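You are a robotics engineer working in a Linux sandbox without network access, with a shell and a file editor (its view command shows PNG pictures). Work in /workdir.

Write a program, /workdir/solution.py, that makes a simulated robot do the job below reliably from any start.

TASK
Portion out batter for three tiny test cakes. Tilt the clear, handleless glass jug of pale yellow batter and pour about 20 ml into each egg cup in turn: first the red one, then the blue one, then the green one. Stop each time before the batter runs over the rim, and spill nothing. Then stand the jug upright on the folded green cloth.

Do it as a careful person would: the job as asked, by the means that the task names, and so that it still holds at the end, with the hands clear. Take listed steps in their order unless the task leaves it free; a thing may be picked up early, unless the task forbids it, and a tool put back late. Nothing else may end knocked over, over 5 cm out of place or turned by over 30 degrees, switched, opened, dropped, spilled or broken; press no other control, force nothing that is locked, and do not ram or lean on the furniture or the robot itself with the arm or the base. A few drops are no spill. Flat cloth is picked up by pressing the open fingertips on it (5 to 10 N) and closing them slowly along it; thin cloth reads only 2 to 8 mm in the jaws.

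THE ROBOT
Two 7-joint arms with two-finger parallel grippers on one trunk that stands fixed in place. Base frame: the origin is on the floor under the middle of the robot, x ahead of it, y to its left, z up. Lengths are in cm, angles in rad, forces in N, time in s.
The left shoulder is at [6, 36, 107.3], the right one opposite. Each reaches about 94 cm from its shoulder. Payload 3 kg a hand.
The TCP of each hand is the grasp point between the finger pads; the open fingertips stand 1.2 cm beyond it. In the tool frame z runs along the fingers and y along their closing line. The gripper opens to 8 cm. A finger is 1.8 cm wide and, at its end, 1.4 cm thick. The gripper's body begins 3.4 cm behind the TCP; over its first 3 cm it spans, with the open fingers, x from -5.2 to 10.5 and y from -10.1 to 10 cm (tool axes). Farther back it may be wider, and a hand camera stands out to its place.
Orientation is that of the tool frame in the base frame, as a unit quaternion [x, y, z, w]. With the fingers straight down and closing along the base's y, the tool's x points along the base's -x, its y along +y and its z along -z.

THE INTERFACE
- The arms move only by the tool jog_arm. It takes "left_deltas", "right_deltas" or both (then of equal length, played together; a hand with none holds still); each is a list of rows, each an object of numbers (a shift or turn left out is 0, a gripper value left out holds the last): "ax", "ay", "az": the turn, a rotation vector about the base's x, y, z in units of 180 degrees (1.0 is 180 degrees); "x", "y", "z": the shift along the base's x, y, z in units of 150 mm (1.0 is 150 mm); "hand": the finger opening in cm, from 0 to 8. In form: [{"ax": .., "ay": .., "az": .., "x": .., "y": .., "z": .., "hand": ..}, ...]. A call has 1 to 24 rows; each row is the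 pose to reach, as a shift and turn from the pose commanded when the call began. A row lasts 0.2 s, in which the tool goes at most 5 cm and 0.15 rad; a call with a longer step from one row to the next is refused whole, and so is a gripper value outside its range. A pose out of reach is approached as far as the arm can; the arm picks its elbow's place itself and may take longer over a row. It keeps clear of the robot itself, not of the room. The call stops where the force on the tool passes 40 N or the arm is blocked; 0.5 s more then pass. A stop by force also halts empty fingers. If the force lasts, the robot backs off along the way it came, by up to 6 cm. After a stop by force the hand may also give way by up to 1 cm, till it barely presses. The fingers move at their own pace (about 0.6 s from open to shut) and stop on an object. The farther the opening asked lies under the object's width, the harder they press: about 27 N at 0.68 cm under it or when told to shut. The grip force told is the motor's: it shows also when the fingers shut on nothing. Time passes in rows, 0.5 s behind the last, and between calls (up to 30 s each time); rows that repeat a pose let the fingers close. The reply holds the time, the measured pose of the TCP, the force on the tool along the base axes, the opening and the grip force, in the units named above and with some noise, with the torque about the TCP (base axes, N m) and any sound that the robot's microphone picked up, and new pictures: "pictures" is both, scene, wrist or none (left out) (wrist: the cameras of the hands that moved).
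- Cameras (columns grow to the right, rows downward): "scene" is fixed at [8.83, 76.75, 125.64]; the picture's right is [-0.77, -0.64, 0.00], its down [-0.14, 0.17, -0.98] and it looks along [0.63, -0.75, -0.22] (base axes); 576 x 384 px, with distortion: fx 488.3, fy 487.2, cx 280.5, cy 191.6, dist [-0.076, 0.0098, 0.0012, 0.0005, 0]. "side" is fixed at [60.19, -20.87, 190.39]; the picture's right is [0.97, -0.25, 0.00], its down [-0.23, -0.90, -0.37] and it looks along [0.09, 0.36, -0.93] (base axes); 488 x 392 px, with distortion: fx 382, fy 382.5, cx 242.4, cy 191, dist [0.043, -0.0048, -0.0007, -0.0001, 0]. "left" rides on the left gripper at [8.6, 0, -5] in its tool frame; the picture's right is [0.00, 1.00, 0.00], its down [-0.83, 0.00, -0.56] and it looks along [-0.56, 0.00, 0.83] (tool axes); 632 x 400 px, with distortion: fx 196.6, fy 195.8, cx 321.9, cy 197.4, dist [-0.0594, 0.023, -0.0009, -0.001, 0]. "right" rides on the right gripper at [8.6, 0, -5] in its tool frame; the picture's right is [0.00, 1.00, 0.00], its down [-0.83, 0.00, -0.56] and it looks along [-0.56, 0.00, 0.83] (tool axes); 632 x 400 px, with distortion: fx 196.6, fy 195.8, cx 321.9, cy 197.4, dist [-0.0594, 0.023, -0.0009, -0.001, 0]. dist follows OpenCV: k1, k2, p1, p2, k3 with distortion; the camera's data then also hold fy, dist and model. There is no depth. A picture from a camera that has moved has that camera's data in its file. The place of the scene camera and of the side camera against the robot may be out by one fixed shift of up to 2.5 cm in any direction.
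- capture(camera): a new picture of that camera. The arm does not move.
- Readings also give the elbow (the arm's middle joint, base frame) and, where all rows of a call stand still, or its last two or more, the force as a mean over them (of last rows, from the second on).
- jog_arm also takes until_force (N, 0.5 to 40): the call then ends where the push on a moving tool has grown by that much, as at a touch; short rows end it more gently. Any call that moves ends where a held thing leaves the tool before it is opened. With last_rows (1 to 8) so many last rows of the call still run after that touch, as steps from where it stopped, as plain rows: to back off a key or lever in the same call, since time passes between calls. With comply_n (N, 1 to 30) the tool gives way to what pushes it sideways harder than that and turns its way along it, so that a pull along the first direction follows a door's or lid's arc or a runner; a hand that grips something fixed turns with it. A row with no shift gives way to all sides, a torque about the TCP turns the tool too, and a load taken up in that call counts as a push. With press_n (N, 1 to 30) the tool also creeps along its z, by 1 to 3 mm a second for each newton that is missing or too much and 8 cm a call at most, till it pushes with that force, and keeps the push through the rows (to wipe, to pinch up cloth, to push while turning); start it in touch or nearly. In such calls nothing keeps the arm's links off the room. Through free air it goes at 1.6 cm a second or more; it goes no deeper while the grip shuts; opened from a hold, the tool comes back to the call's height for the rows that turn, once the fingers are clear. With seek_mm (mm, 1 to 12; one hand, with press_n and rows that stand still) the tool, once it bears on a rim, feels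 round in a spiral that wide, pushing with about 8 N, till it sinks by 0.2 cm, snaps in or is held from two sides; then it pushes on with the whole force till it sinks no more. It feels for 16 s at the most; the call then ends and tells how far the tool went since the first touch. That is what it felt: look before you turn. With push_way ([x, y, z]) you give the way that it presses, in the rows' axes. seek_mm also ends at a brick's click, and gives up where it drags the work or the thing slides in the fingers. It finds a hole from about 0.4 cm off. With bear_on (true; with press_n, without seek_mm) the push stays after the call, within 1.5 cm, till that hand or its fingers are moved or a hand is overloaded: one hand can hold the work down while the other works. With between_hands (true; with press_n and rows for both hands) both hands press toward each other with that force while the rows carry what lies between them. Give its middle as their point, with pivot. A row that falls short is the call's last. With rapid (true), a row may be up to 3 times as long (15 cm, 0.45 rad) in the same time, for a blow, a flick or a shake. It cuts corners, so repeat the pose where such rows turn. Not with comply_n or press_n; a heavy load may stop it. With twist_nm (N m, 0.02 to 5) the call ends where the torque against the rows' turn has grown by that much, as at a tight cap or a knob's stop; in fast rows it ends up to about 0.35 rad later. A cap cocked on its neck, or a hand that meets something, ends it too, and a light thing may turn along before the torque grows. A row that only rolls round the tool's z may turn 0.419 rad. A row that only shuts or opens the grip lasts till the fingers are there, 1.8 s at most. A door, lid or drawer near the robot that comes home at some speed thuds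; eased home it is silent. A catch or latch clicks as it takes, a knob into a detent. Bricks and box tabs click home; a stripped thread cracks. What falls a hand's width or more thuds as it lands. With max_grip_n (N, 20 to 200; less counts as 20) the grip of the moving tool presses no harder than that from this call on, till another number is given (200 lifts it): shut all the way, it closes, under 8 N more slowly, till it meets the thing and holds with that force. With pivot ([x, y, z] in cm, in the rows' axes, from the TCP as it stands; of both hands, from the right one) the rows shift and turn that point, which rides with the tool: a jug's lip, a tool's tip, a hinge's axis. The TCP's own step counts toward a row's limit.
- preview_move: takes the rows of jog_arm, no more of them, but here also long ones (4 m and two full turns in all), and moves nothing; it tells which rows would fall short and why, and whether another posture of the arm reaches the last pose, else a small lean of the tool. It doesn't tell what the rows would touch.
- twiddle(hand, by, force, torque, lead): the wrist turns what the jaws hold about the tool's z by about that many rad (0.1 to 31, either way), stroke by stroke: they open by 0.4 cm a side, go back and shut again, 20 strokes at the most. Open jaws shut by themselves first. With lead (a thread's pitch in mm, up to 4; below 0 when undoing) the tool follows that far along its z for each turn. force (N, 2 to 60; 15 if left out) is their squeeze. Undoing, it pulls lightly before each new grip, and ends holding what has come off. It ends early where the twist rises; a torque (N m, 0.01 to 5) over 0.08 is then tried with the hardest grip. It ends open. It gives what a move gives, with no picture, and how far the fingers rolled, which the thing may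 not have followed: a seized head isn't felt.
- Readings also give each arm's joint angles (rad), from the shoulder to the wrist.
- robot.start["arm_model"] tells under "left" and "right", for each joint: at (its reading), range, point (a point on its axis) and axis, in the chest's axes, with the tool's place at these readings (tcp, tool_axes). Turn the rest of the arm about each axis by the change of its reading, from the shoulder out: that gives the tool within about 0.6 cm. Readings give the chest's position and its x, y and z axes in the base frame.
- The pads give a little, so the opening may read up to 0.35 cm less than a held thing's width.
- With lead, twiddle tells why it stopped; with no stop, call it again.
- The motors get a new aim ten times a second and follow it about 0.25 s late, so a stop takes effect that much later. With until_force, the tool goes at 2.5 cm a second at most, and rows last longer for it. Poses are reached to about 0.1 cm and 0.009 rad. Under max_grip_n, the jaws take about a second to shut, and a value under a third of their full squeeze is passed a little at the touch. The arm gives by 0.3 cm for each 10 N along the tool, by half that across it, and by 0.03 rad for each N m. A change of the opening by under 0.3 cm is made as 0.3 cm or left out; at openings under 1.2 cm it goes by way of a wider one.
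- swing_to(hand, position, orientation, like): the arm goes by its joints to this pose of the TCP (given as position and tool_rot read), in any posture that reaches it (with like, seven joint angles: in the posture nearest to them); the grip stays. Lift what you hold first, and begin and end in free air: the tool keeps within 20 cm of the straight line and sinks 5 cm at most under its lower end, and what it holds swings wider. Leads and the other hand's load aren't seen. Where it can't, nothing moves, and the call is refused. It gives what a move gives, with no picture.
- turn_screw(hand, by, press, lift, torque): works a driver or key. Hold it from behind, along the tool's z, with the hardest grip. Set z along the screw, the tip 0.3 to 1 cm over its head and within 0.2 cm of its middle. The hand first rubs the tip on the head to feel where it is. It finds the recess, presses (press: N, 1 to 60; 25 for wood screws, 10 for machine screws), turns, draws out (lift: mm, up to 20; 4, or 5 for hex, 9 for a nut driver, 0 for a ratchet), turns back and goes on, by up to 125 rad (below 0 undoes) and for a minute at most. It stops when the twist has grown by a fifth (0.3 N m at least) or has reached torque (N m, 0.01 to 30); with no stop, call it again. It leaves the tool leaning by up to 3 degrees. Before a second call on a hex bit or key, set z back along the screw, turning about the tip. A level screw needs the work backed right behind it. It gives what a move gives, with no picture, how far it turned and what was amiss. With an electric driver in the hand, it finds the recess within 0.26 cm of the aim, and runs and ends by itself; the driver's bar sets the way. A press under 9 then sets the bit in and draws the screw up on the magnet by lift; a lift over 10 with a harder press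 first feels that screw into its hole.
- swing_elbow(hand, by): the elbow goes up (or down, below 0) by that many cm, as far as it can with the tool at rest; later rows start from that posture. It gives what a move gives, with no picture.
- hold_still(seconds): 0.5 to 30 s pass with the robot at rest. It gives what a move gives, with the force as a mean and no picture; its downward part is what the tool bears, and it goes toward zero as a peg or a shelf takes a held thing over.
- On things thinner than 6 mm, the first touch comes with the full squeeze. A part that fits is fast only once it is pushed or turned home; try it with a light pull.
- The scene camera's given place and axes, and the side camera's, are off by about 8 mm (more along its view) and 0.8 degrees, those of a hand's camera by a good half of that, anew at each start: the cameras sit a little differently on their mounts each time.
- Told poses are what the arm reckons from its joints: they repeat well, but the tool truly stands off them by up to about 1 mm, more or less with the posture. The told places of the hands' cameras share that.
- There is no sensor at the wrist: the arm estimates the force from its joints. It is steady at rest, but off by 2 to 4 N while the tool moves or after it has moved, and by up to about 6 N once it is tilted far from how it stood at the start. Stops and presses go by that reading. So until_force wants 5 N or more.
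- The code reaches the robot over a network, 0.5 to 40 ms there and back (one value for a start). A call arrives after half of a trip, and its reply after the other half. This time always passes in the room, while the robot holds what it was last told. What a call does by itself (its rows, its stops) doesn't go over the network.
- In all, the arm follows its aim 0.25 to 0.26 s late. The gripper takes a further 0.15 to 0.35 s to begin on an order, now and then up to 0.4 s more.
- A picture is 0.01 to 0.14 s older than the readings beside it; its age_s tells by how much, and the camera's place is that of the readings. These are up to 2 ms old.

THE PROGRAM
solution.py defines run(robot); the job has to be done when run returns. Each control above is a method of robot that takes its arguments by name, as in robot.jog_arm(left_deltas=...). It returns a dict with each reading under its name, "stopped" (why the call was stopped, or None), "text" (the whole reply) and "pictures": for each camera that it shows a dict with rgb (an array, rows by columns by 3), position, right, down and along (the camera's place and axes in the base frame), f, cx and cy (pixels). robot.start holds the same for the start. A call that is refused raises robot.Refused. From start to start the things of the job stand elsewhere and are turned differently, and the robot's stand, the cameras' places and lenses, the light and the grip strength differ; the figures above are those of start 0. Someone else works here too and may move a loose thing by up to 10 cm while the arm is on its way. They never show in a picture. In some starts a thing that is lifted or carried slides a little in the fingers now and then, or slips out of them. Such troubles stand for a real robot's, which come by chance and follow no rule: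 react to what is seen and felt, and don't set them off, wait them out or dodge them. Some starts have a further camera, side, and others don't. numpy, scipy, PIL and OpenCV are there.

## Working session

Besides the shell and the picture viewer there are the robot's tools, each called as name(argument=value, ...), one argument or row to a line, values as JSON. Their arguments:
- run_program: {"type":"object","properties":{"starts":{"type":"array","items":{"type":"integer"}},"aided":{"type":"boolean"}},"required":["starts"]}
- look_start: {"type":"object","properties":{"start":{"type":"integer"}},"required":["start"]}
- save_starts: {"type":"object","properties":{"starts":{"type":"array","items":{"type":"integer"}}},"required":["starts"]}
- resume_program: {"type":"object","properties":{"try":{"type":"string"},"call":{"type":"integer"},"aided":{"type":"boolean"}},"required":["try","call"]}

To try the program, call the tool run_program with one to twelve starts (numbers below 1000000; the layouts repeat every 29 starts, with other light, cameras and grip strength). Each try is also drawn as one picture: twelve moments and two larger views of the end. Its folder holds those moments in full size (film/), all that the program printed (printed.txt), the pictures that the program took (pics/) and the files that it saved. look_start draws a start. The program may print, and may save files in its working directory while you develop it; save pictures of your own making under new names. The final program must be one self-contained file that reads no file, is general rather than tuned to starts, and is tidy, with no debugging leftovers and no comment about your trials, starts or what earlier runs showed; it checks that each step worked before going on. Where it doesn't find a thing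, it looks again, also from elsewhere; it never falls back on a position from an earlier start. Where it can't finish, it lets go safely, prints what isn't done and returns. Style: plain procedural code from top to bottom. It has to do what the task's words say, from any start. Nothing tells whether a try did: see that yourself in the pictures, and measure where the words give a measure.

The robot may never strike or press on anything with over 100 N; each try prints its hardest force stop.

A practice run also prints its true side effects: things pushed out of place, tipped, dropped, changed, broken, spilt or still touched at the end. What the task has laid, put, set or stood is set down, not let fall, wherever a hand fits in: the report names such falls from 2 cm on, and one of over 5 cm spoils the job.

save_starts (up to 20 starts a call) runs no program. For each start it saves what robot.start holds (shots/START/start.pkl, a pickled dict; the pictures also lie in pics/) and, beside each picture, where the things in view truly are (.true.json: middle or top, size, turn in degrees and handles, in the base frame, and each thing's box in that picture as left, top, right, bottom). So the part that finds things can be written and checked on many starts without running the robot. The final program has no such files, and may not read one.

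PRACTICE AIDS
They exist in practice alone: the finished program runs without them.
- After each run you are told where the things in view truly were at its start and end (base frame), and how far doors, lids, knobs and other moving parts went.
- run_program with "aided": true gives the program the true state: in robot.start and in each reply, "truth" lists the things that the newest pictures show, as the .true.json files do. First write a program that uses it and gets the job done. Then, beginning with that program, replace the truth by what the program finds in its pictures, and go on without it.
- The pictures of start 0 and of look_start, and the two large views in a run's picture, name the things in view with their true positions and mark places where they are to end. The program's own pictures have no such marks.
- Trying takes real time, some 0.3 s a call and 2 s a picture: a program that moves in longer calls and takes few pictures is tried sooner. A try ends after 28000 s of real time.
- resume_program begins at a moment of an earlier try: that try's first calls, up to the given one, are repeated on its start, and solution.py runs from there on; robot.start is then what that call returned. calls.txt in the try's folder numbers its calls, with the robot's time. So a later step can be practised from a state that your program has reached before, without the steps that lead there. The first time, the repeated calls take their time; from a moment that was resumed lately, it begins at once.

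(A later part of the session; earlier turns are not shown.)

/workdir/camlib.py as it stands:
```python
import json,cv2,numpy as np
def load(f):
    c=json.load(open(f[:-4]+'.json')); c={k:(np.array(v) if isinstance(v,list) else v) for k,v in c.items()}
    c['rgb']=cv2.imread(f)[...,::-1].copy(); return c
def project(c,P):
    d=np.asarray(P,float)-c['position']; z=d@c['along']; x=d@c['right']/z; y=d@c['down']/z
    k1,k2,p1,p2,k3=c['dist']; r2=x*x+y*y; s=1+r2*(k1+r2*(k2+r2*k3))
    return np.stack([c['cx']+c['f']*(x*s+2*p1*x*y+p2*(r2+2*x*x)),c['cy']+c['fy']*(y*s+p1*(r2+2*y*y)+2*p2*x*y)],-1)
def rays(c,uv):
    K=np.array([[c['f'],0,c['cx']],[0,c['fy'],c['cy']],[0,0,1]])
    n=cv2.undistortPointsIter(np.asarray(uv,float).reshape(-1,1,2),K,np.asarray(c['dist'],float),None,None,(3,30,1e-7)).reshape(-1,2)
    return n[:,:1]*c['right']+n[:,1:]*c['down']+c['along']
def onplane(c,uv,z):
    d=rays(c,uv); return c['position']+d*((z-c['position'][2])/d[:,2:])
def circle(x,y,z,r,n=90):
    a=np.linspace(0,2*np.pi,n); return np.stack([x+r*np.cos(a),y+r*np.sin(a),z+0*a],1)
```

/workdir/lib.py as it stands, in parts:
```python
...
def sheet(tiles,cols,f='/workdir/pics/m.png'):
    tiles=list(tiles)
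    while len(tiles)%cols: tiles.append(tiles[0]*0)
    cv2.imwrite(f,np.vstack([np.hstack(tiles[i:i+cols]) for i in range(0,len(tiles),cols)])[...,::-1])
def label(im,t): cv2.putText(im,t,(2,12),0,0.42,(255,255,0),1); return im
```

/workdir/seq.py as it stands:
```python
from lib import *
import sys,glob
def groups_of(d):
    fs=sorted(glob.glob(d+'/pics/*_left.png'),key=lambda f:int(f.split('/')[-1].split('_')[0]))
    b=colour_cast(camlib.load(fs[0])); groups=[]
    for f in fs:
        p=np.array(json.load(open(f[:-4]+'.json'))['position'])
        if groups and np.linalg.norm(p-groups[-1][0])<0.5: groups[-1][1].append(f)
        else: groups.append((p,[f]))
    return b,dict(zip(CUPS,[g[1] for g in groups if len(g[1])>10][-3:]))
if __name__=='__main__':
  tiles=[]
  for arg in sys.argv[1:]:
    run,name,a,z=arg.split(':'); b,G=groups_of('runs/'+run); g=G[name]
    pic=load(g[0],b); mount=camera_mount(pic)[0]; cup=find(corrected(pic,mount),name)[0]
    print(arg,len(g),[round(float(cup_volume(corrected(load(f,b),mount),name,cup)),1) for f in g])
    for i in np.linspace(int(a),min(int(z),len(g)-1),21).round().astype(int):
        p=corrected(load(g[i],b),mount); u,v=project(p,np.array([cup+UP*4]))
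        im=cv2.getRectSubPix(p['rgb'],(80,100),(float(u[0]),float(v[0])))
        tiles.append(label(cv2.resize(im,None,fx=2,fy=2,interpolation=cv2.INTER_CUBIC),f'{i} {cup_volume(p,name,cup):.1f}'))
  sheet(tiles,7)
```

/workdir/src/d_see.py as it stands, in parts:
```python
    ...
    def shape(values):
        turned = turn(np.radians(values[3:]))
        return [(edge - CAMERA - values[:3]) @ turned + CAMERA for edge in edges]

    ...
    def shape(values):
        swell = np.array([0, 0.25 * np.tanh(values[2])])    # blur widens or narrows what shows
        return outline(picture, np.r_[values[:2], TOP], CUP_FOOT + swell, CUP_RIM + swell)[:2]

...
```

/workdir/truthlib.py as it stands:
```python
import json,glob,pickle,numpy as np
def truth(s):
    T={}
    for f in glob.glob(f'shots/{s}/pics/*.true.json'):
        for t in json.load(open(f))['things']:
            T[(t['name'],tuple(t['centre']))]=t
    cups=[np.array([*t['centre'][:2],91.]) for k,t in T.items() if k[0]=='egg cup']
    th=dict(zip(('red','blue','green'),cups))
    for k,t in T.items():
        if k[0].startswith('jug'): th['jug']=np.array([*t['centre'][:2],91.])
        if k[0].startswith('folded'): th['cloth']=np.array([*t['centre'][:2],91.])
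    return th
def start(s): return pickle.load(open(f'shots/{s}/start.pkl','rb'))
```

View /workdir/pics/m.png

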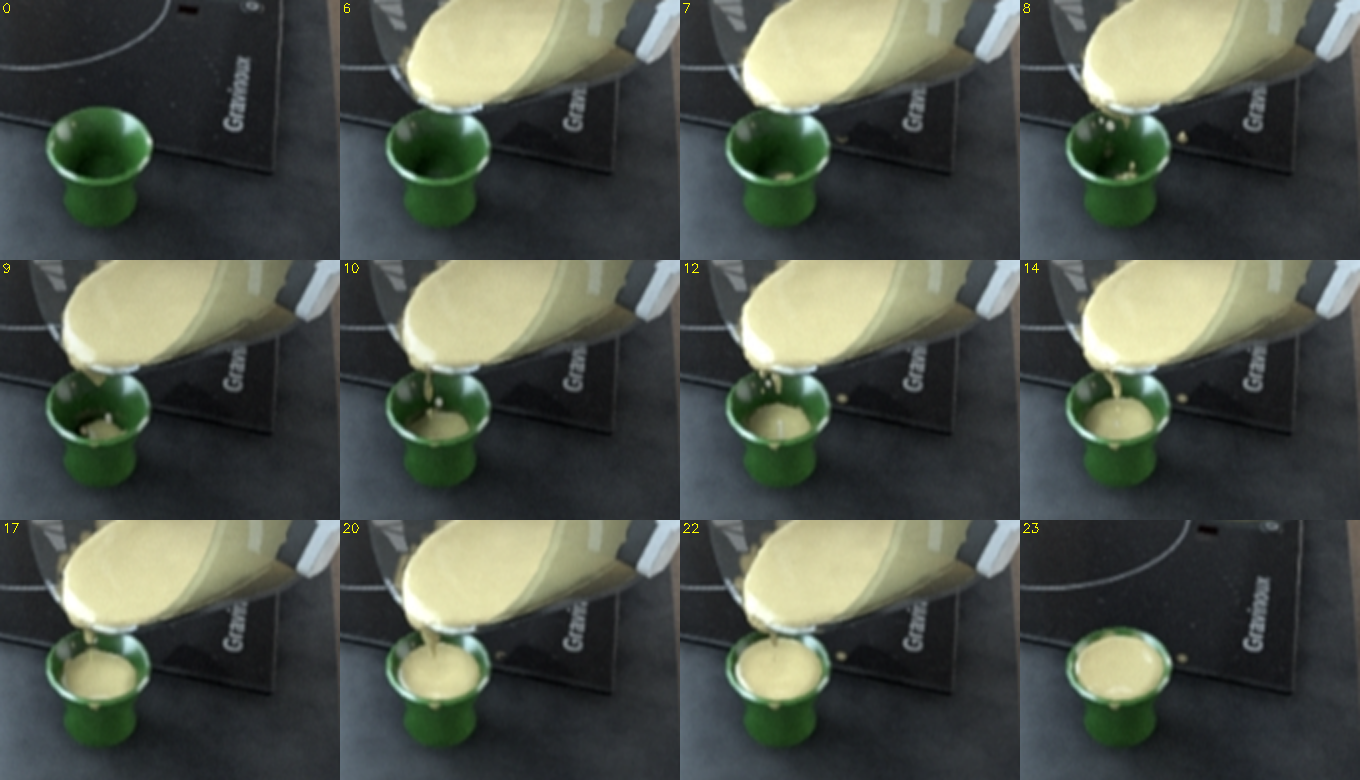

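View /workdir/pics/m2.png

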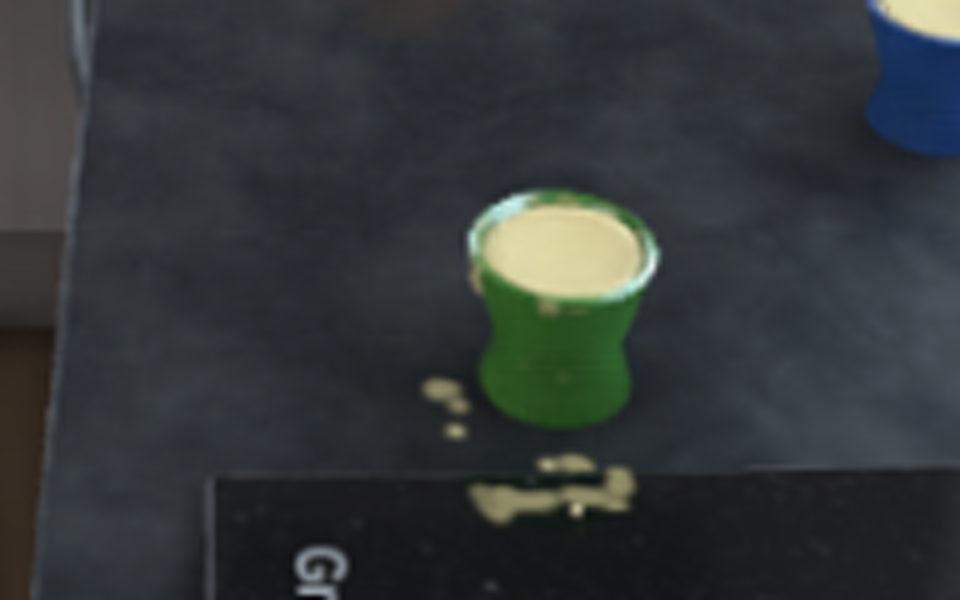

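run_program(
  starts=[1030,1031,1032,1033,1034,1035,1036,1037,1038,1039,1040,1041],
  aided=false,
)

```text
start 1030: the program ran to its end; ended at 237 s after 287 calls; force stops 0; side effects: none; picture: runs/034_start1030/film.png
truly, at the start (base frame, cm): jug of waffle batter middle [68.3, 6.3, 97.0], turned -144.0 degrees; egg cup middle [64.2, -5.5, 93.1], turned 141.0 degrees; egg cup middle [75.9, -21.1, 93.1], turned 28.0 degrees; egg cup middle [71.7, -29.8, 93.1], turned -66.0 degrees; folded cleaning cloth middle [74.6, 26.3, 91.8], turned 149.0 degrees
truly, at the end (base frame, cm): jug of waffle batter middle [74.4, 26.4, 98.6], turned -174.0 degrees; egg cup middle [64.2, -5.5, 93.1], turned 141.0 degrees; egg cup middle [75.9, -21.1, 93.1], turned 28.0 degrees; egg cup middle [71.7, -29.8, 93.1], turned -66.0 degrees; folded cleaning cloth middle [74.6, 26.3, 91.8], turned 149.0 degrees; hob power key middle [64.4, -53.0, 91.6], slid to -0.0 (shut 0.0, open 0.2); hob minus key middle [64.4, -57.0, 91.6], slid to -0.0 (shut 0.0, open 0.2); air fryer timer dial middle [83.3, 59.5, 112.9], turned to 0.0 degrees (shut 0.0, open 270.0); hob plus key middle [64.4, -61.0, 91.6], slid to -0.0 (shut 0.0, open 0.2); air fryer temperature dial middle [83.3, 68.5, 112.9], turned to 0.0 degrees (shut 0.0, open 270.0)
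truly, parts that move: air fryer timer dial turns from 0 (shut) to 270 (open) degrees: 0 at the start, 0 to 0 on the way, 0 at the end; air fryer temperature dial turns from 0 (shut) to 270 (open) degrees: 0 at the start, 0 to 0 on the way, 0 at the end; hob power key slides from 0 (shut) to 2 (open) mm: -0 at the start, -0 to -0 on the way, -0 at the end; hob minus key slides from 0 (shut) to 2 (open) mm: -0 at the start, -0 to -0 on the way, -0 at the end; hob plus key slides from 0 (shut) to 2 (open) mm: -0 at the start, -0 to -0 on the way, -0 at the end; hob one zone key slides from 0 (shut) to 2 (open) mm: -0 at the start, -0 to -0 on the way, -0 at the end; hob two zone key slides from 0 (shut) to 2 (open) mm: -0 at the start, -0 to -0 on the way, -0 at the end; top tableware drawer slides from 0 (shut) to 450 (open) mm: 0 at the start, 0 to 0 on the way, 0 at the end
The red cup holds about 19 ml.
The blue cup holds about 18 ml.
The green cup holds about 18 ml.
The jug stands on the cloth.

start 1031: the program ran to its end; ended at 330 s after 359 calls; force stops 0; side effects: none; picture: runs/034_start1031/film.png
truly, at the start (base frame, cm): jug of waffle batter middle [73.2, 6.4, 97.0], turned 19.0 degrees; egg cup middle [62.8, -4.1, 93.1], turned -155.0 degrees; egg cup middle [75.5, -21.4, 93.1], turned 79.0 degrees; egg cup middle [65.4, -24.4, 93.1], turned -82.0 degrees; folded cleaning cloth middle [74.8, 47.4, 91.8], turned -154.0 degrees
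truly, at the end (base frame, cm): jug of waffle batter middle [74.8, 46.2, 98.6], turned 35.0 degrees; egg cup middle [62.8, -4.1, 93.1], turned -155.0 degrees; egg cup middle [75.5, -21.4, 93.1], turned 79.0 degrees; egg cup middle [65.4, -24.4, 93.1], turned -82.0 degrees; folded cleaning cloth middle [74.8, 47.4, 91.8], turned -154.0 degrees; hob power key middle [64.4, -48.0, 91.6], slid to -0.0 (shut 0.0, open 0.2); hob minus key middle [64.4, -52.0, 91.6], slid to -0.0 (shut 0.0, open 0.2); hob plus key middle [64.4, -56.0, 91.6], slid to -0.0 (shut 0.0, open 0.2); air fryer timer dial middle [83.3, 64.5, 112.9], turned to 0.0 degrees (shut 0.0, open 270.0)
truly, parts that move: air fryer timer dial turns from 0 (shut) to 270 (open) degrees: 0 at the start, 0 to 0 on the way, 0 at the end; hob power key slides from 0 (shut) to 2 (open) mm: -0 at the start, -0 to -0 on the way, -0 at the end; hob minus key slides from 0 (shut) to 2 (open) mm: -0 at the start, -0 to -0 on the way, -0 at the end; hob plus key slides from 0 (shut) to 2 (open) mm: -0 at the start, -0 to -0 on the way, -0 at the end; hob one zone key slides from 0 (shut) to 2 (open) mm: -0 at the start, -0 to -0 on the way, -0 at the end; hob two zone key slides from 0 (shut) to 2 (open) mm: -0 at the start, -0 to -0 on the way, -0 at the end; hob three zone key slides from 0 (shut) to 2 (open) mm: -0 at the start, -0 to -0 on the way, -0 at the end; top tableware drawer slides from 0 (shut) to 450 (open) mm: 0 at the start, 0 to 0 on the way, 0 at the end
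The red cup holds about 18 ml.
The blue cup holds about 17 ml.
The green cup holds about 18 ml.
The jug stands on the cloth.

start 1032: the program ran to its end; ended at 225 s after 266 calls; force stops 0; side effects: none; picture: runs/034_start1032/film.png
truly, at the start (base frame, cm): jug of waffle batter middle [71.0, 0.6, 97.0], turned -17.0 degrees; egg cup middle [62.1, -11.7, 93.1], turned -131.0 degrees; egg cup middle [78.4, -24.6, 93.1], turned 142.0 degrees; egg cup middle [62.5, -28.2, 93.1], turned -170.0 degrees; folded cleaning cloth middle [65.5, 26.1, 91.8], turned 68.0 degrees
truly, at the end (base frame, cm): jug of waffle batter middle [65.0, 26.5, 98.6], turned -8.0 degrees; egg cup middle [62.1, -11.7, 93.1], turned -131.0 degrees; egg cup middle [78.4, -24.6, 93.1], turned 142.0 degrees; egg cup middle [62.5, -28.2, 93.1], turned -170.0 degrees; folded cleaning cloth middle [65.5, 26.1, 91.8], turned 68.0 degrees; hob power key middle [64.4, -53.0, 91.6], slid to -0.0 (shut 0.0, open 0.2); hob minus key middle [64.4, -57.0, 91.6], slid to -0.0 (shut 0.0, open 0.2); air fryer timer dial middle [83.3, 59.5, 112.9], turned to 0.0 degrees (shut 0.0, open 270.0); hob plus key middle [64.4, -61.0, 91.6], slid to -0.0 (shut 0.0, open 0.2); air fryer temperature dial middle [83.3, 68.5, 112.9], turned to 0.0 degrees (shut 0.0, open 270.0)
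truly, parts that move: air fryer timer dial turns from 0 (shut) to 270 (open) degrees: 0 at the start, 0 to 0 on the way, 0 at the end; air fryer temperature dial turns from 0 (shut) to 270 (open) degrees: 0 at the start, 0 to 0 on the way, 0 at the end; hob power key slides from 0 (shut) to 2 (open) mm: -0 at the start, -0 to -0 on the way, -0 at the end; hob minus key slides from 0 (shut) to 2 (open) mm: -0 at the start, -0 to -0 on the way, -0 at the end; hob plus key slides from 0 (shut) to 2 (open) mm: -0 at the start, -0 to -0 on the way, -0 at the end; hob one zone key slides from 0 (shut) to 2 (open) mm: -0 at the start, -0 to -0 on the way, -0 at the end; hob two zone key slides from 0 (shut) to 2 (open) mm: -0 at the start, -0 to -0 on the way, -0 at the end; top tableware drawer slides from 0 (shut) to 450 (open) mm: 0 at the start, 0 to 0 on the way, 0 at the end
The red cup holds about 18 ml.
The blue cup holds about 17 ml.
The green cup holds about 19 ml.
The jug stands on the cloth.

start 1033: the program ran to its end; ended at 229 s after 259 calls; force stops 0; side effects: none; picture: runs/034_start1033/film.png
truly, at the start (base frame, cm): jug of waffle batter middle [70.2, 13.7, 97.0], turned 120.0 degrees; egg cup middle [64.0, -0.8, 93.1], turned 149.0 degrees; egg cup middle [81.9, -17.5, 93.1], turned -166.0 degrees; egg cup middle [65.0, -24.0, 93.1], turned -74.0 degrees; folded cleaning cloth middle [85.7, 9.6, 91.8], turned 177.0 degrees; hob power key middle [64.4, -48.0, 91.6], slid to -0.0 (shut 0.0, open 0.2); hob minus key middle [64.4, -52.0, 91.6], slid to -0.0 (shut 0.0, open 0.2)
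truly, at the end (base frame, cm): jug of waffle batter middle [85.4, 9.8, 98.6], turned 96.0 degrees; egg cup middle [64.0, -0.8, 93.1], turned 149.0 degrees; egg cup middle [81.9, -17.5, 93.1], turned -166.0 degrees; egg cup middle [65.0, -24.0, 93.1], turned -74.0 degrees; folded cleaning cloth middle [85.7, 9.6, 91.8], turned 177.0 degrees; hob power key middle [64.4, -48.0, 91.6], slid to -0.0 (shut 0.0, open 0.2); hob minus key middle [64.4, -52.0, 91.6], slid to -0.0 (shut 0.0, open 0.2); hob plus key middle [64.4, -56.0, 91.6], slid to -0.0 (shut 0.0, open 0.2); air fryer timer dial middle [83.3, 64.5, 112.9], turned to 0.0 degrees (shut 0.0, open 270.0)
truly, parts that move: hob power key slides from 0 (shut) to 2 (open) mm: -0 at the start, -0 to -0 on the way, -0 at the end; hob minus key slides from 0 (shut) to 2 (open) mm: -0 at the start, -0 to -0 on the way, -0 at the end; air fryer timer dial turns from 0 (shut) to 270 (open) degrees: 0 at the start, 0 to 0 on the way, 0 at the end; hob plus key slides from 0 (shut) to 2 (open) mm: -0 at the start, -0 to -0 on the way, -0 at the end; hob one zone key slides from 0 (shut) to 2 (open) mm: -0 at the start, -0 to -0 on the way, -0 at the end; hob two zone key slides from 0 (shut) to 2 (open) mm: -0 at the start, -0 to -0 on the way, -0 at the end; hob three zone key slides from 0 (shut) to 2 (open) mm: -0 at the start, -0 to -0 on the way, -0 at the end; top tableware drawer slides from 0 (shut) to 450 (open) mm: 0 at the start, 0 to 0 on the way, 0 at the end
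The red cup holds about 19 ml.
The blue cup holds about 18 ml.
The green cup holds about 18 ml.
The jug stands on the cloth.

start 1034: the program ran to its end; ended at 280 s after 297 calls; force stops 0; side effects: none; picture: runs/034_start1034/film.png
truly, at the start (base frame, cm): jug of waffle batter middle [74.6, 6.3, 97.0], turned -67.0 degrees; egg cup middle [68.4, -10.6, 93.1], turned 138.0 degrees; egg cup middle [82.1, -22.3, 93.1], turned -164.0 degrees; egg cup middle [66.1, -28.1, 93.1], turned -106.0 degrees; folded cleaning cloth middle [81.8, 29.7, 91.8], turned 172.0 degrees; hob power key middle [64.4, -58.0, 91.6], slid to -0.0 (shut 0.0, open 0.2); pepper jar middle [95.5, 26.5, 96.5], turned -70.0 degrees; air fryer timer dial middle [83.3, 54.5, 112.9], turned to 0.0 degrees (shut 0.0, open 270.0)
truly, at the end (base frame, cm): jug of waffle batter middle [81.2, 28.9, 98.6], turned -51.0 degrees; egg cup middle [68.4, -10.6, 93.1], turned 137.0 degrees; egg cup middle [82.1, -22.3, 93.1], turned -164.0 degrees; egg cup middle [66.1, -28.1, 93.1], turned -106.0 degrees; folded cleaning cloth middle [81.8, 29.7, 91.8], turned 172.0 degrees; air fryer timer dial middle [83.3, 54.5, 112.9], turned to 0.0 degrees (shut 0.0, open 270.0); hob power key middle [64.4, -58.0, 91.6], slid to -0.0 (shut 0.0, open 0.2); hob minus key middle [64.4, -62.0, 91.6], slid to -0.0 (shut 0.0, open 0.2); air fryer temperature dial middle [83.3, 63.5, 112.9], turned to 0.0 degrees (shut 0.0, open 270.0); hob plus key middle [64.4, -66.0, 91.6], slid to -0.0 (shut 0.0, open 0.2); hob one zone key middle [64.4, -72.0, 91.6], slid to -0.0 (shut 0.0, open 0.2)
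truly, parts that move: hob power key slides from 0 (shut) to 2 (open) mm: -0 at the start, -0 to -0 on the way, -0 at the end; air fryer timer dial turns from 0 (shut) to 270 (open) degrees: 0 at the start, 0 to 0 on the way, 0 at the end; air fryer temperature dial turns from 0 (shut) to 270 (open) degrees: 0 at the start, 0 to 0 on the way, 0 at the end; hob minus key slides from 0 (shut) to 2 (open) mm: -0 at the start, -0 to -0 on the way, -0 at the end; hob plus key slides from 0 (shut) to 2 (open) mm: -0 at the start, -0 to -0 on the way, -0 at the end; hob one zone key slides from 0 (shut) to 2 (open) mm: -0 at the start, -0 to -0 on the way, -0 at the end; top tableware drawer slides from 0 (shut) to 450 (open) mm: 0 at the start, 0 to 0 on the way, 0 at the end; middle tableware drawer slides from 0 (shut) to 450 (open) mm: 0 at the start, 0 to 0 on the way, 0 at the end
The red cup holds about 18 ml.
The blue cup holds about 17 ml.
The green cup holds about 20 ml.
The jug stands on the cloth.

start 1035: the program ran to its end; ended at 275 s after 287 calls; force stops 0; side effects: none; picture: runs/034_start1035/film.png
truly, at the start (base frame, cm): jug of waffle batter middle [63.9, 16.0, 97.0], turned -60.0 degrees; egg cup middle [64.1, -8.1, 93.1], turned -144.0 degrees; egg cup middle [83.9, -12.0, 93.1], turned 17.0 degrees; egg cup middle [70.4, -20.3, 93.1], turned 140.0 degrees; folded cleaning cloth middle [77.0, 42.0, 91.8], turned 149.0 degrees
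truly, at the end (base frame, cm): jug of waffle batter middle [76.4, 41.3, 98.6], turned -55.0 degrees; egg cup middle [64.1, -8.1, 93.1], turned -144.0 degrees; egg cup middle [83.9, -12.0, 93.1], turned 17.0 degrees; egg cup middle [70.4, -20.3, 93.1], turned 140.0 degrees; folded cleaning cloth middle [77.0, 42.0, 91.8], turned 149.0 degrees; hob power key middle [64.4, -48.0, 91.6], slid to -0.0 (shut 0.0, open 0.2); hob minus key middle [64.4, -52.0, 91.6], slid to -0.0 (shut 0.0, open 0.2); hob plus key middle [64.4, -56.0, 91.6], slid to -0.0 (shut 0.0, open 0.2); hob one zone key middle [64.4, -62.0, 91.6], slid to -0.0 (shut 0.0, open 0.2); air fryer timer dial middle [83.3, 64.5, 112.9], turned to 0.0 degrees (shut 0.0, open 270.0)
truly, parts that move: air fryer timer dial turns from 0 (shut) to 270 (open) degrees: 0 at the start, 0 to 0 on the way, 0 at the end; hob power key slides from 0 (shut) to 2 (open) mm: -0 at the start, -0 to -0 on the way, -0 at the end; hob minus key slides from 0 (shut) to 2 (open) mm: -0 at the start, -0 to -0 on the way, -0 at the end; hob plus key slides from 0 (shut) to 2 (open) mm: -0 at the start, -0 to -0 on the way, -0 at the end; hob one zone key slides from 0 (shut) to 2 (open) mm: -0 at the start, -0 to -0 on the way, -0 at the end; hob two zone key slides from 0 (shut) to 2 (open) mm: -0 at the start, -0 to -0 on the way, -0 at the end; hob three zone key slides from 0 (shut) to 2 (open) mm: -0 at the start, -0 to -0 on the way, -0 at the end; top tableware drawer slides from 0 (shut) to 450 (open) mm: 0 at the start, 0 to 0 on the way, 0 at the end
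The red cup holds about 17 ml.
The blue cup holds about 17 ml.
The green cup holds about 18 ml.
The jug stands on the cloth.

start 1036: the program ran to its end; ended at 277 s after 291 calls; force stops 0; side effects: none; picture: runs/034_start1036/film.png
truly, at the start (base frame, cm): jug of waffle batter middle [77.0, 4.0, 97.0], turned -90.0 degrees; egg cup middle [67.8, -5.2, 93.1], turned -23.0 degrees; egg cup middle [85.9, -24.5, 93.1], turned -136.0 degrees; egg cup middle [72.1, -30.7, 93.1], turned -168.0 degrees; folded cleaning cloth middle [83.9, 19.5, 91.8], turned 58.0 degrees
truly, at the end (base frame, cm): jug of waffle batter middle [83.7, 19.4, 98.6], turned -105.0 degrees; egg cup middle [67.8, -5.2, 93.1], turned -23.0 degrees; egg cup middle [85.9, -24.5, 93.1], turned -136.0 degrees; egg cup middle [72.1, -30.7, 93.1], turned -168.0 degrees; folded cleaning cloth middle [83.9, 19.5, 91.8], turned 58.0 degrees; hob power key middle [69.4, -53.0, 91.6], slid to -0.0 (shut 0.0, open 0.2); hob minus key middle [69.4, -57.0, 91.6], slid to -0.0 (shut 0.0, open 0.2); hob plus key middle [69.4, -61.0, 91.6], slid to -0.0 (shut 0.0, open 0.2); air fryer timer dial middle [88.3, 59.5, 112.9], turned to 0.0 degrees (shut 0.0, open 270.0)
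truly, parts that move: air fryer timer dial turns from 0 (shut) to 270 (open) degrees: 0 at the start, 0 to 0 on the way, 0 at the end; hob power key slides from 0 (shut) to 2 (open) mm: -0 at the start, -0 to -0 on the way, -0 at the end; hob minus key slides from 0 (shut) to 2 (open) mm: -0 at the start, -0 to -0 on the way, -0 at the end; hob plus key slides from 0 (shut) to 2 (open) mm: -0 at the start, -0 to -0 on the way, -0 at the end; hob one zone key slides from 0 (shut) to 2 (open) mm: -0 at the start, -0 to -0 on the way, -0 at the end; top tableware drawer slides from 0 (shut) to 450 (open) mm: 0 at the start, 0 to 0 on the way, 0 at the end; top hob drawer slides from 0 (shut) to 450 (open) mm: 0 at the start, 0 to 0 on the way, 0 at the end; hob two zone key slides from 0 (shut) to 2 (open) mm: -0 at the start, -0 to -0 on the way, -0 at the end
The red cup holds about 18 ml.
The blue cup holds about 18 ml.
The green cup holds about 19 ml.
The jug stands on the cloth.

start 1037: the program ran to its end; ended at 226 s after 271 calls; force stops 0; side effects: none; picture: runs/034_start1037/film.png
truly, at the start (base frame, cm): jug of waffle batter middle [68.5, 2.0, 97.0], turned -88.0 degrees; egg cup middle [63.9, -17.7, 93.1], turned -6.0 degrees; egg cup middle [79.0, -20.8, 93.1], turned -101.0 degrees; egg cup middle [64.5, -25.5, 93.1], turned 152.0 degrees; folded cleaning cloth middle [65.4, 18.1, 91.8], turned -137.0 degrees
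truly, at the end (base frame, cm): jug of waffle batter middle [65.3, 18.2, 98.6], turned -103.0 degrees; egg cup middle [63.9, -17.7, 93.1], turned -6.0 degrees; egg cup middle [79.0, -20.8, 93.1], turned -101.0 degrees; egg cup middle [64.5, -25.5, 93.1], turned 152.0 degrees; folded cleaning cloth middle [65.4, 18.1, 91.8], turned -137.0 degrees; hob power key middle [64.4, -53.0, 91.6], slid to -0.0 (shut 0.0, open 0.2); hob minus key middle [64.4, -57.0, 91.6], slid to -0.0 (shut 0.0, open 0.2); air fryer timer dial middle [83.3, 59.5, 112.9], turned to 0.0 degrees (shut 0.0, open 270.0); hob plus key middle [64.4, -61.0, 91.6], slid to -0.0 (shut 0.0, open 0.2); air fryer temperature dial middle [83.3, 68.5, 112.9], turned to 0.0 degrees (shut 0.0, open 270.0)
truly, parts that move: air fryer timer dial turns from 0 (shut) to 270 (open) degrees: 0 at the start, 0 to 0 on the way, 0 at the end; air fryer temperature dial turns from 0 (shut) to 270 (open) degrees: 0 at the start, 0 to 0 on the way, 0 at the end; hob power key slides from 0 (shut) to 2 (open) mm: -0 at the start, -0 to -0 on the way, -0 at the end; hob minus key slides from 0 (shut) to 2 (open) mm: -0 at the start, -0 to -0 on the way, -0 at the end; hob plus key slides from 0 (shut) to 2 (open) mm: -0 at the start, -0 to -0 on the way, -0 at the end; hob one zone key slides from 0 (shut) to 2 (open) mm: -0 at the start, -0 to -0 on the way, -0 at the end; hob two zone key slides from 0 (shut) to 2 (open) mm: -0 at the start, -0 to -0 on the way, -0 at the end; top tableware drawer slides from 0 (shut) to 450 (open) mm: 0 at the start, 0 to 0 on the way, 0 at the end
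The red cup holds about 19 ml.
The blue cup holds about 18 ml.
The green cup holds about 19 ml.
The jug stands on the cloth.

start 1038: the program ran to its end; ended at 274 s after 290 calls; force stops 0; side effects: none; picture: runs/034_start1038/film.png
truly, at the start (base frame, cm): jug of waffle batter middle [67.0, 13.4, 97.0], turned -150.0 degrees; egg cup middle [70.1, -1.2, 93.1], turned 119.0 degrees; egg cup middle [83.2, -17.7, 93.1], turned 13.0 degrees; egg cup middle [69.9, -26.6, 93.1], turned 19.0 degrees; folded cleaning cloth middle [71.3, 33.9, 91.8], turned -176.0 degrees; hob power key middle [69.4, -48.0, 91.6], slid to -0.0 (shut 0.0, open 0.2)
truly, at the end (base frame, cm): jug of waffle batter middle [72.0, 34.1, 98.6], turned -114.0 degrees; egg cup middle [70.1, -1.2, 93.1], turned 119.0 degrees; egg cup middle [83.2, -17.7, 93.1], turned 13.0 degrees; egg cup middle [69.9, -26.6, 93.1], turned 19.0 degrees; folded cleaning cloth middle [71.3, 33.9, 91.8], turned -176.0 degrees; air fryer timer dial middle [88.3, 64.5, 112.9], turned to 0.0 degrees (shut 0.0, open 270.0)
truly, parts that move: hob power key slides from 0 (shut) to 2 (open) mm: -0 at the start, -0 to -0 on the way, -0 at the end; air fryer timer dial turns from 0 (shut) to 270 (open) degrees: 0 at the start, 0 to 0 on the way, 0 at the end; hob minus key slides from 0 (shut) to 2 (open) mm: -0 at the start, -0 to -0 on the way, -0 at the end; hob plus key slides from 0 (shut) to 2 (open) mm: -0 at the start, -0 to -0 on the way, -0 at the end; hob one zone key slides from 0 (shut) to 2 (open) mm: -0 at the start, -0 to -0 on the way, -0 at the end; hob two zone key slides from 0 (shut) to 2 (open) mm: -0 at the start, -0 to -0 on the way, -0 at the end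; hob three zone key slides from 0 (shut) to 2 (open) mm: -0 at the start, -0 to -0 on the way, -0 at the end; top tableware drawer slides from 0 (shut) to 450 (open) mm: 0 at the start, 0 to 0 on the way, 0 at the end
The red cup holds about 19 ml.
The blue cup holds about 18 ml.
The green cup holds about 18 ml.
The jug stands on the cloth.

start 1039: the program ran to its end; ended at 334 s after 346 calls; force stops 0; side effects: none; picture: runs/034_start1039/film.png
truly, at the start (base frame, cm): jug of waffle batter middle [66.0, 6.0, 97.0], turned 162.0 degrees; egg cup middle [63.7, -8.8, 93.1], turned -118.0 degrees; egg cup middle [76.8, -13.8, 93.1], turned 103.0 degrees; egg cup middle [61.8, -19.3, 93.1], turned -15.0 degrees; folded cleaning cloth middle [69.6, 39.5, 91.8], turned 100.0 degrees; hob power key middle [59.4, -48.0, 91.6], slid to -0.0 (shut 0.0, open 0.2)
truly, at the end (base frame, cm): jug of waffle batter middle [69.0, 38.7, 98.6], turned -175.0 degrees; egg cup middle [63.7, -8.8, 93.1], turned -117.0 degrees; egg cup middle [76.8, -13.8, 93.1], turned 103.0 degrees; egg cup middle [61.8, -19.3, 93.1], turned -15.0 degrees; folded cleaning cloth middle [69.6, 39.5, 91.8], turned 100.0 degrees; hob power key middle [59.4, -48.0, 91.6], slid to -0.0 (shut 0.0, open 0.2); hob minus key middle [59.4, -52.0, 91.6], slid to -0.0 (shut 0.0, open 0.2); hob plus key middle [59.4, -56.0, 91.6], slid to -0.0 (shut 0.0, open 0.2); air fryer timer dial middle [78.3, 64.5, 112.9], turned to 0.0 degrees (shut 0.0, open 270.0); air fryer temperature dial middle [78.3, 73.5, 112.9], turned to 0.0 degrees (shut 0.0, open 270.0); pepper jar middle [90.5, 36.5, 96.5], turned -70.0 degrees; paprika jar middle [90.0, 47.5, 96.5], turned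 -70.0 degrees; marjoram jar middle [91.5, 42.0, 96.5], turned -70.0 degrees
truly, parts that move: hob power key slides from 0 (shut) to 2 (open) mm: -0 at the start, -0 to -0 on the way, -0 at the end; air fryer timer dial turns from 0 (shut) to 270 (open) degrees: 0 at the start, 0 to 0 on the way, 0 at the end; air fryer temperature dial turns from 0 (shut) to 270 (open) degrees: 0 at the start, 0 to 0 on the way, 0 at the end; hob minus key slides from 0 (shut) to 2 (open) mm: -0 at the start, -0 to -0 on the way, -0 at the end; hob plus key slides from 0 (shut) to 2 (open) mm: -0 at the start, -0 to -0 on the way, -0 at the end; hob one zone key slides from 0 (shut) to 2 (open) mm: -0 at the start, -0 to -0 on the way, -0 at the end; hob two zone key slides from 0 (shut) to 2 (open) mm: -0 at the start, -0 to -0 on the way, -0 at the end; hob three zone key slides from 0 (shut) to 2 (open) mm: -0 at the start, -0 to -0 on the way, -0 at the end
The red cup holds about 18 ml.
The blue cup holds about 18 ml.
The green cup holds about 18 ml.
The jug stands on the cloth.

start 1040: the program ran to its end; ended at 347 s after 353 calls; force stops 0; side effects: none; picture: runs/034_start1040/film.png
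truly, at the start (base frame, cm): jug of waffle batter middle [69.4, 8.3, 97.0], turned 142.0 degrees; egg cup middle [67.5, -3.3, 93.1], turned -114.0 degrees; egg cup middle [80.8, -20.4, 93.1], turned 78.0 degrees; egg cup middle [66.6, -25.7, 93.1], turned 7.0 degrees; folded cleaning cloth middle [69.5, 35.5, 91.8], turned 149.0 degrees
truly, at the end (base frame, cm): jug of waffle batter middle [69.5, 35.3, 98.6], turned -163.0 degrees; egg cup middle [67.5, -3.3, 93.1], turned -114.0 degrees; egg cup middle [80.8, -20.4, 93.1], turned 78.0 degrees; egg cup middle [66.6, -25.7, 93.1], turned 7.0 degrees; folded cleaning cloth middle [69.5, 35.5, 91.8], turned 149.0 degrees; hob power key middle [64.4, -53.0, 91.6], slid to -0.0 (shut 0.0, open 0.2); hob minus key middle [64.4, -57.0, 91.6], slid to -0.0 (shut 0.0, open 0.2); air fryer timer dial middle [83.3, 59.5, 112.9], turned to 0.0 degrees (shut 0.0, open 270.0); hob plus key middle [64.4, -61.0, 91.6], slid to -0.0 (shut 0.0, open 0.2); hob one zone key middle [64.4, -67.0, 91.6], slid to -0.0 (shut 0.0, open 0.2); air fryer temperature dial middle [83.3, 68.5, 112.9], turned to 0.0 degrees (shut 0.0, open 270.0); hob two zone key middle [64.4, -71.0, 91.6], slid to -0.0 (shut 0.0, open 0.2)
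truly, parts that move: hob power key slides from 0 (shut) to 2 (open) mm: -0 at the start, -0 to -0 on the way, -0 at the end; hob minus key slides from 0 (shut) to 2 (open) mm: -0 at the start, -0 to -0 on the way, -0 at the end; hob plus key slides from 0 (shut) to 2 (open) mm: -0 at the start, -0 to -0 on the way, -0 at the end; hob one zone key slides from 0 (shut) to 2 (open) mm: -0 at the start, -0 to -0 on the way, -0 at the end; hob two zone key slides from 0 (shut) to 2 (open) mm: -0 at the start, -0 to -0 on the way, -0 at the end; air fryer timer dial turns from 0 (shut) to 270 (open) degrees: 0 at the start, 0 to 0 on the way, 0 at the end; air fryer temperature dial turns from 0 (shut) to 270 (open) degrees: 0 at the start, 0 to 0 on the way, 0 at the end; top tableware drawer slides from 0 (shut) to 450 (open) mm: 0 at the start, 0 to 0 on the way, 0 at the end
The red cup holds about 18 ml.
The blue cup holds about 18 ml.
The green cup holds about 19 ml.
The jug stands on the cloth.

start 1041: the program ran to its end; ended at 291 s after 278 calls; force stops 0; side effects: none; picture: runs/034_start1041/film.png
truly, at the start (base frame, cm): jug of waffle batter middle [63.8, 8.1, 97.0], turned -136.0 degrees; egg cup middle [58.1, -11.5, 93.1], turned 78.0 degrees; egg cup middle [78.6, -16.3, 93.1], turned -82.0 degrees; egg cup middle [56.8, -23.5, 93.1], turned 92.0 degrees; folded cleaning cloth middle [64.3, 38.2, 91.8], turned -133.0 degrees; hob power key middle [59.4, -53.0, 91.6], slid to -0.0 (shut 0.0, open 0.2); hob minus key middle [59.4, -57.0, 91.6], slid to -0.0 (shut 0.0, open 0.2)
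truly, at the end (base frame, cm): jug of waffle batter middle [64.4, 37.5, 98.6], turned -102.0 degrees; egg cup middle [58.1, -11.5, 93.1], turned 78.0 degrees; egg cup middle [78.6, -16.3, 93.1], turned -82.0 degrees; egg cup middle [56.8, -23.5, 93.1], turned 92.0 degrees; folded cleaning cloth middle [64.3, 38.2, 91.8], turned -133.0 degrees; air fryer timer dial middle [78.3, 59.5, 112.9], turned to 0.0 degrees (shut 0.0, open 270.0); hob power key middle [59.4, -53.0, 91.6], slid to -0.0 (shut 0.0, open 0.2); hob minus key middle [59.4, -57.0, 91.6], slid to -0.0 (shut 0.0, open 0.2); hob plus key middle [59.4, -61.0, 91.6], slid to -0.0 (shut 0.0, open 0.2); air fryer temperature dial middle [78.3, 68.5, 112.9], turned to 0.0 degrees (shut 0.0, open 270.0); paprika jar middle [90.0, 42.5, 96.5], turned -70.0 degrees; air fryer basket middle [84.7, 64.0, 99.3], slid to 0.0 (shut 0.0, open 17.0); pepper jar middle [90.5, 31.5, 96.5], turned -70.0 degrees; marjoram jar middle [91.5, 37.0, 96.5], turned -70.0 degrees
truly, parts that move: hob power key slides from 0 (shut) to 2 (open) mm: -0 at the start, -0 to -0 on the way, -0 at the end; hob minus key slides from 0 (shut) to 2 (open) mm: -0 at the start, -0 to -0 on the way, -0 at the end; air fryer timer dial turns from 0 (shut) to 270 (open) degrees: 0 at the start, 0 to 0 on the way, 0 at the end; air fryer temperature dial turns from 0 (shut) to 270 (open) degrees: 0 at the start, 0 to 0 on the way, 0 at the end; air fryer basket slides from 0 (shut) to 170 (open) mm: 0 at the start, 0 to 0 on the way, 0 at the end; hob plus key slides from 0 (shut) to 2 (open) mm: -0 at the start, -0 to -0 on the way, -0 at the end; hob one zone key slides from 0 (shut) to 2 (open) mm: -0 at the start, -0 to -0 on the way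, -0 at the end; hob two zone key slides from 0 (shut) to 2 (open) mm: -0 at the start, -0 to -0 on the way, -0 at the end
The red cup holds about 18 ml.
The blue cup holds about 18 ml.
The green cup holds about 19 ml.
The jug stands on the cloth.
```

```bash
cd /workdir && python3 t35.py 034 && cp pics/m.png pics/m2.png && cat > t42.py <<'EOF'
from lib import *
import glob,sys
tiles=[]
for d in sorted(glob.glob(f'runs/{sys.argv[1]}_start*')):
    im=cv2.imread(sorted(glob.glob(d+'/film/*.png'))[-1])[...,::-1]
    h,w=im.shape[:2]
    tiles.append(label(cv2.resize(np.ascontiguousarray(im[int(h*.3):,int(w*.3):int(w*.9)]),(440,320),interpolation=cv2.INTER_CUBIC),d[14:]))
sheet(tiles,4 if len(tiles)>6 else 3)
EOF
python3 t42.py 034
```

```text
(no output)
```

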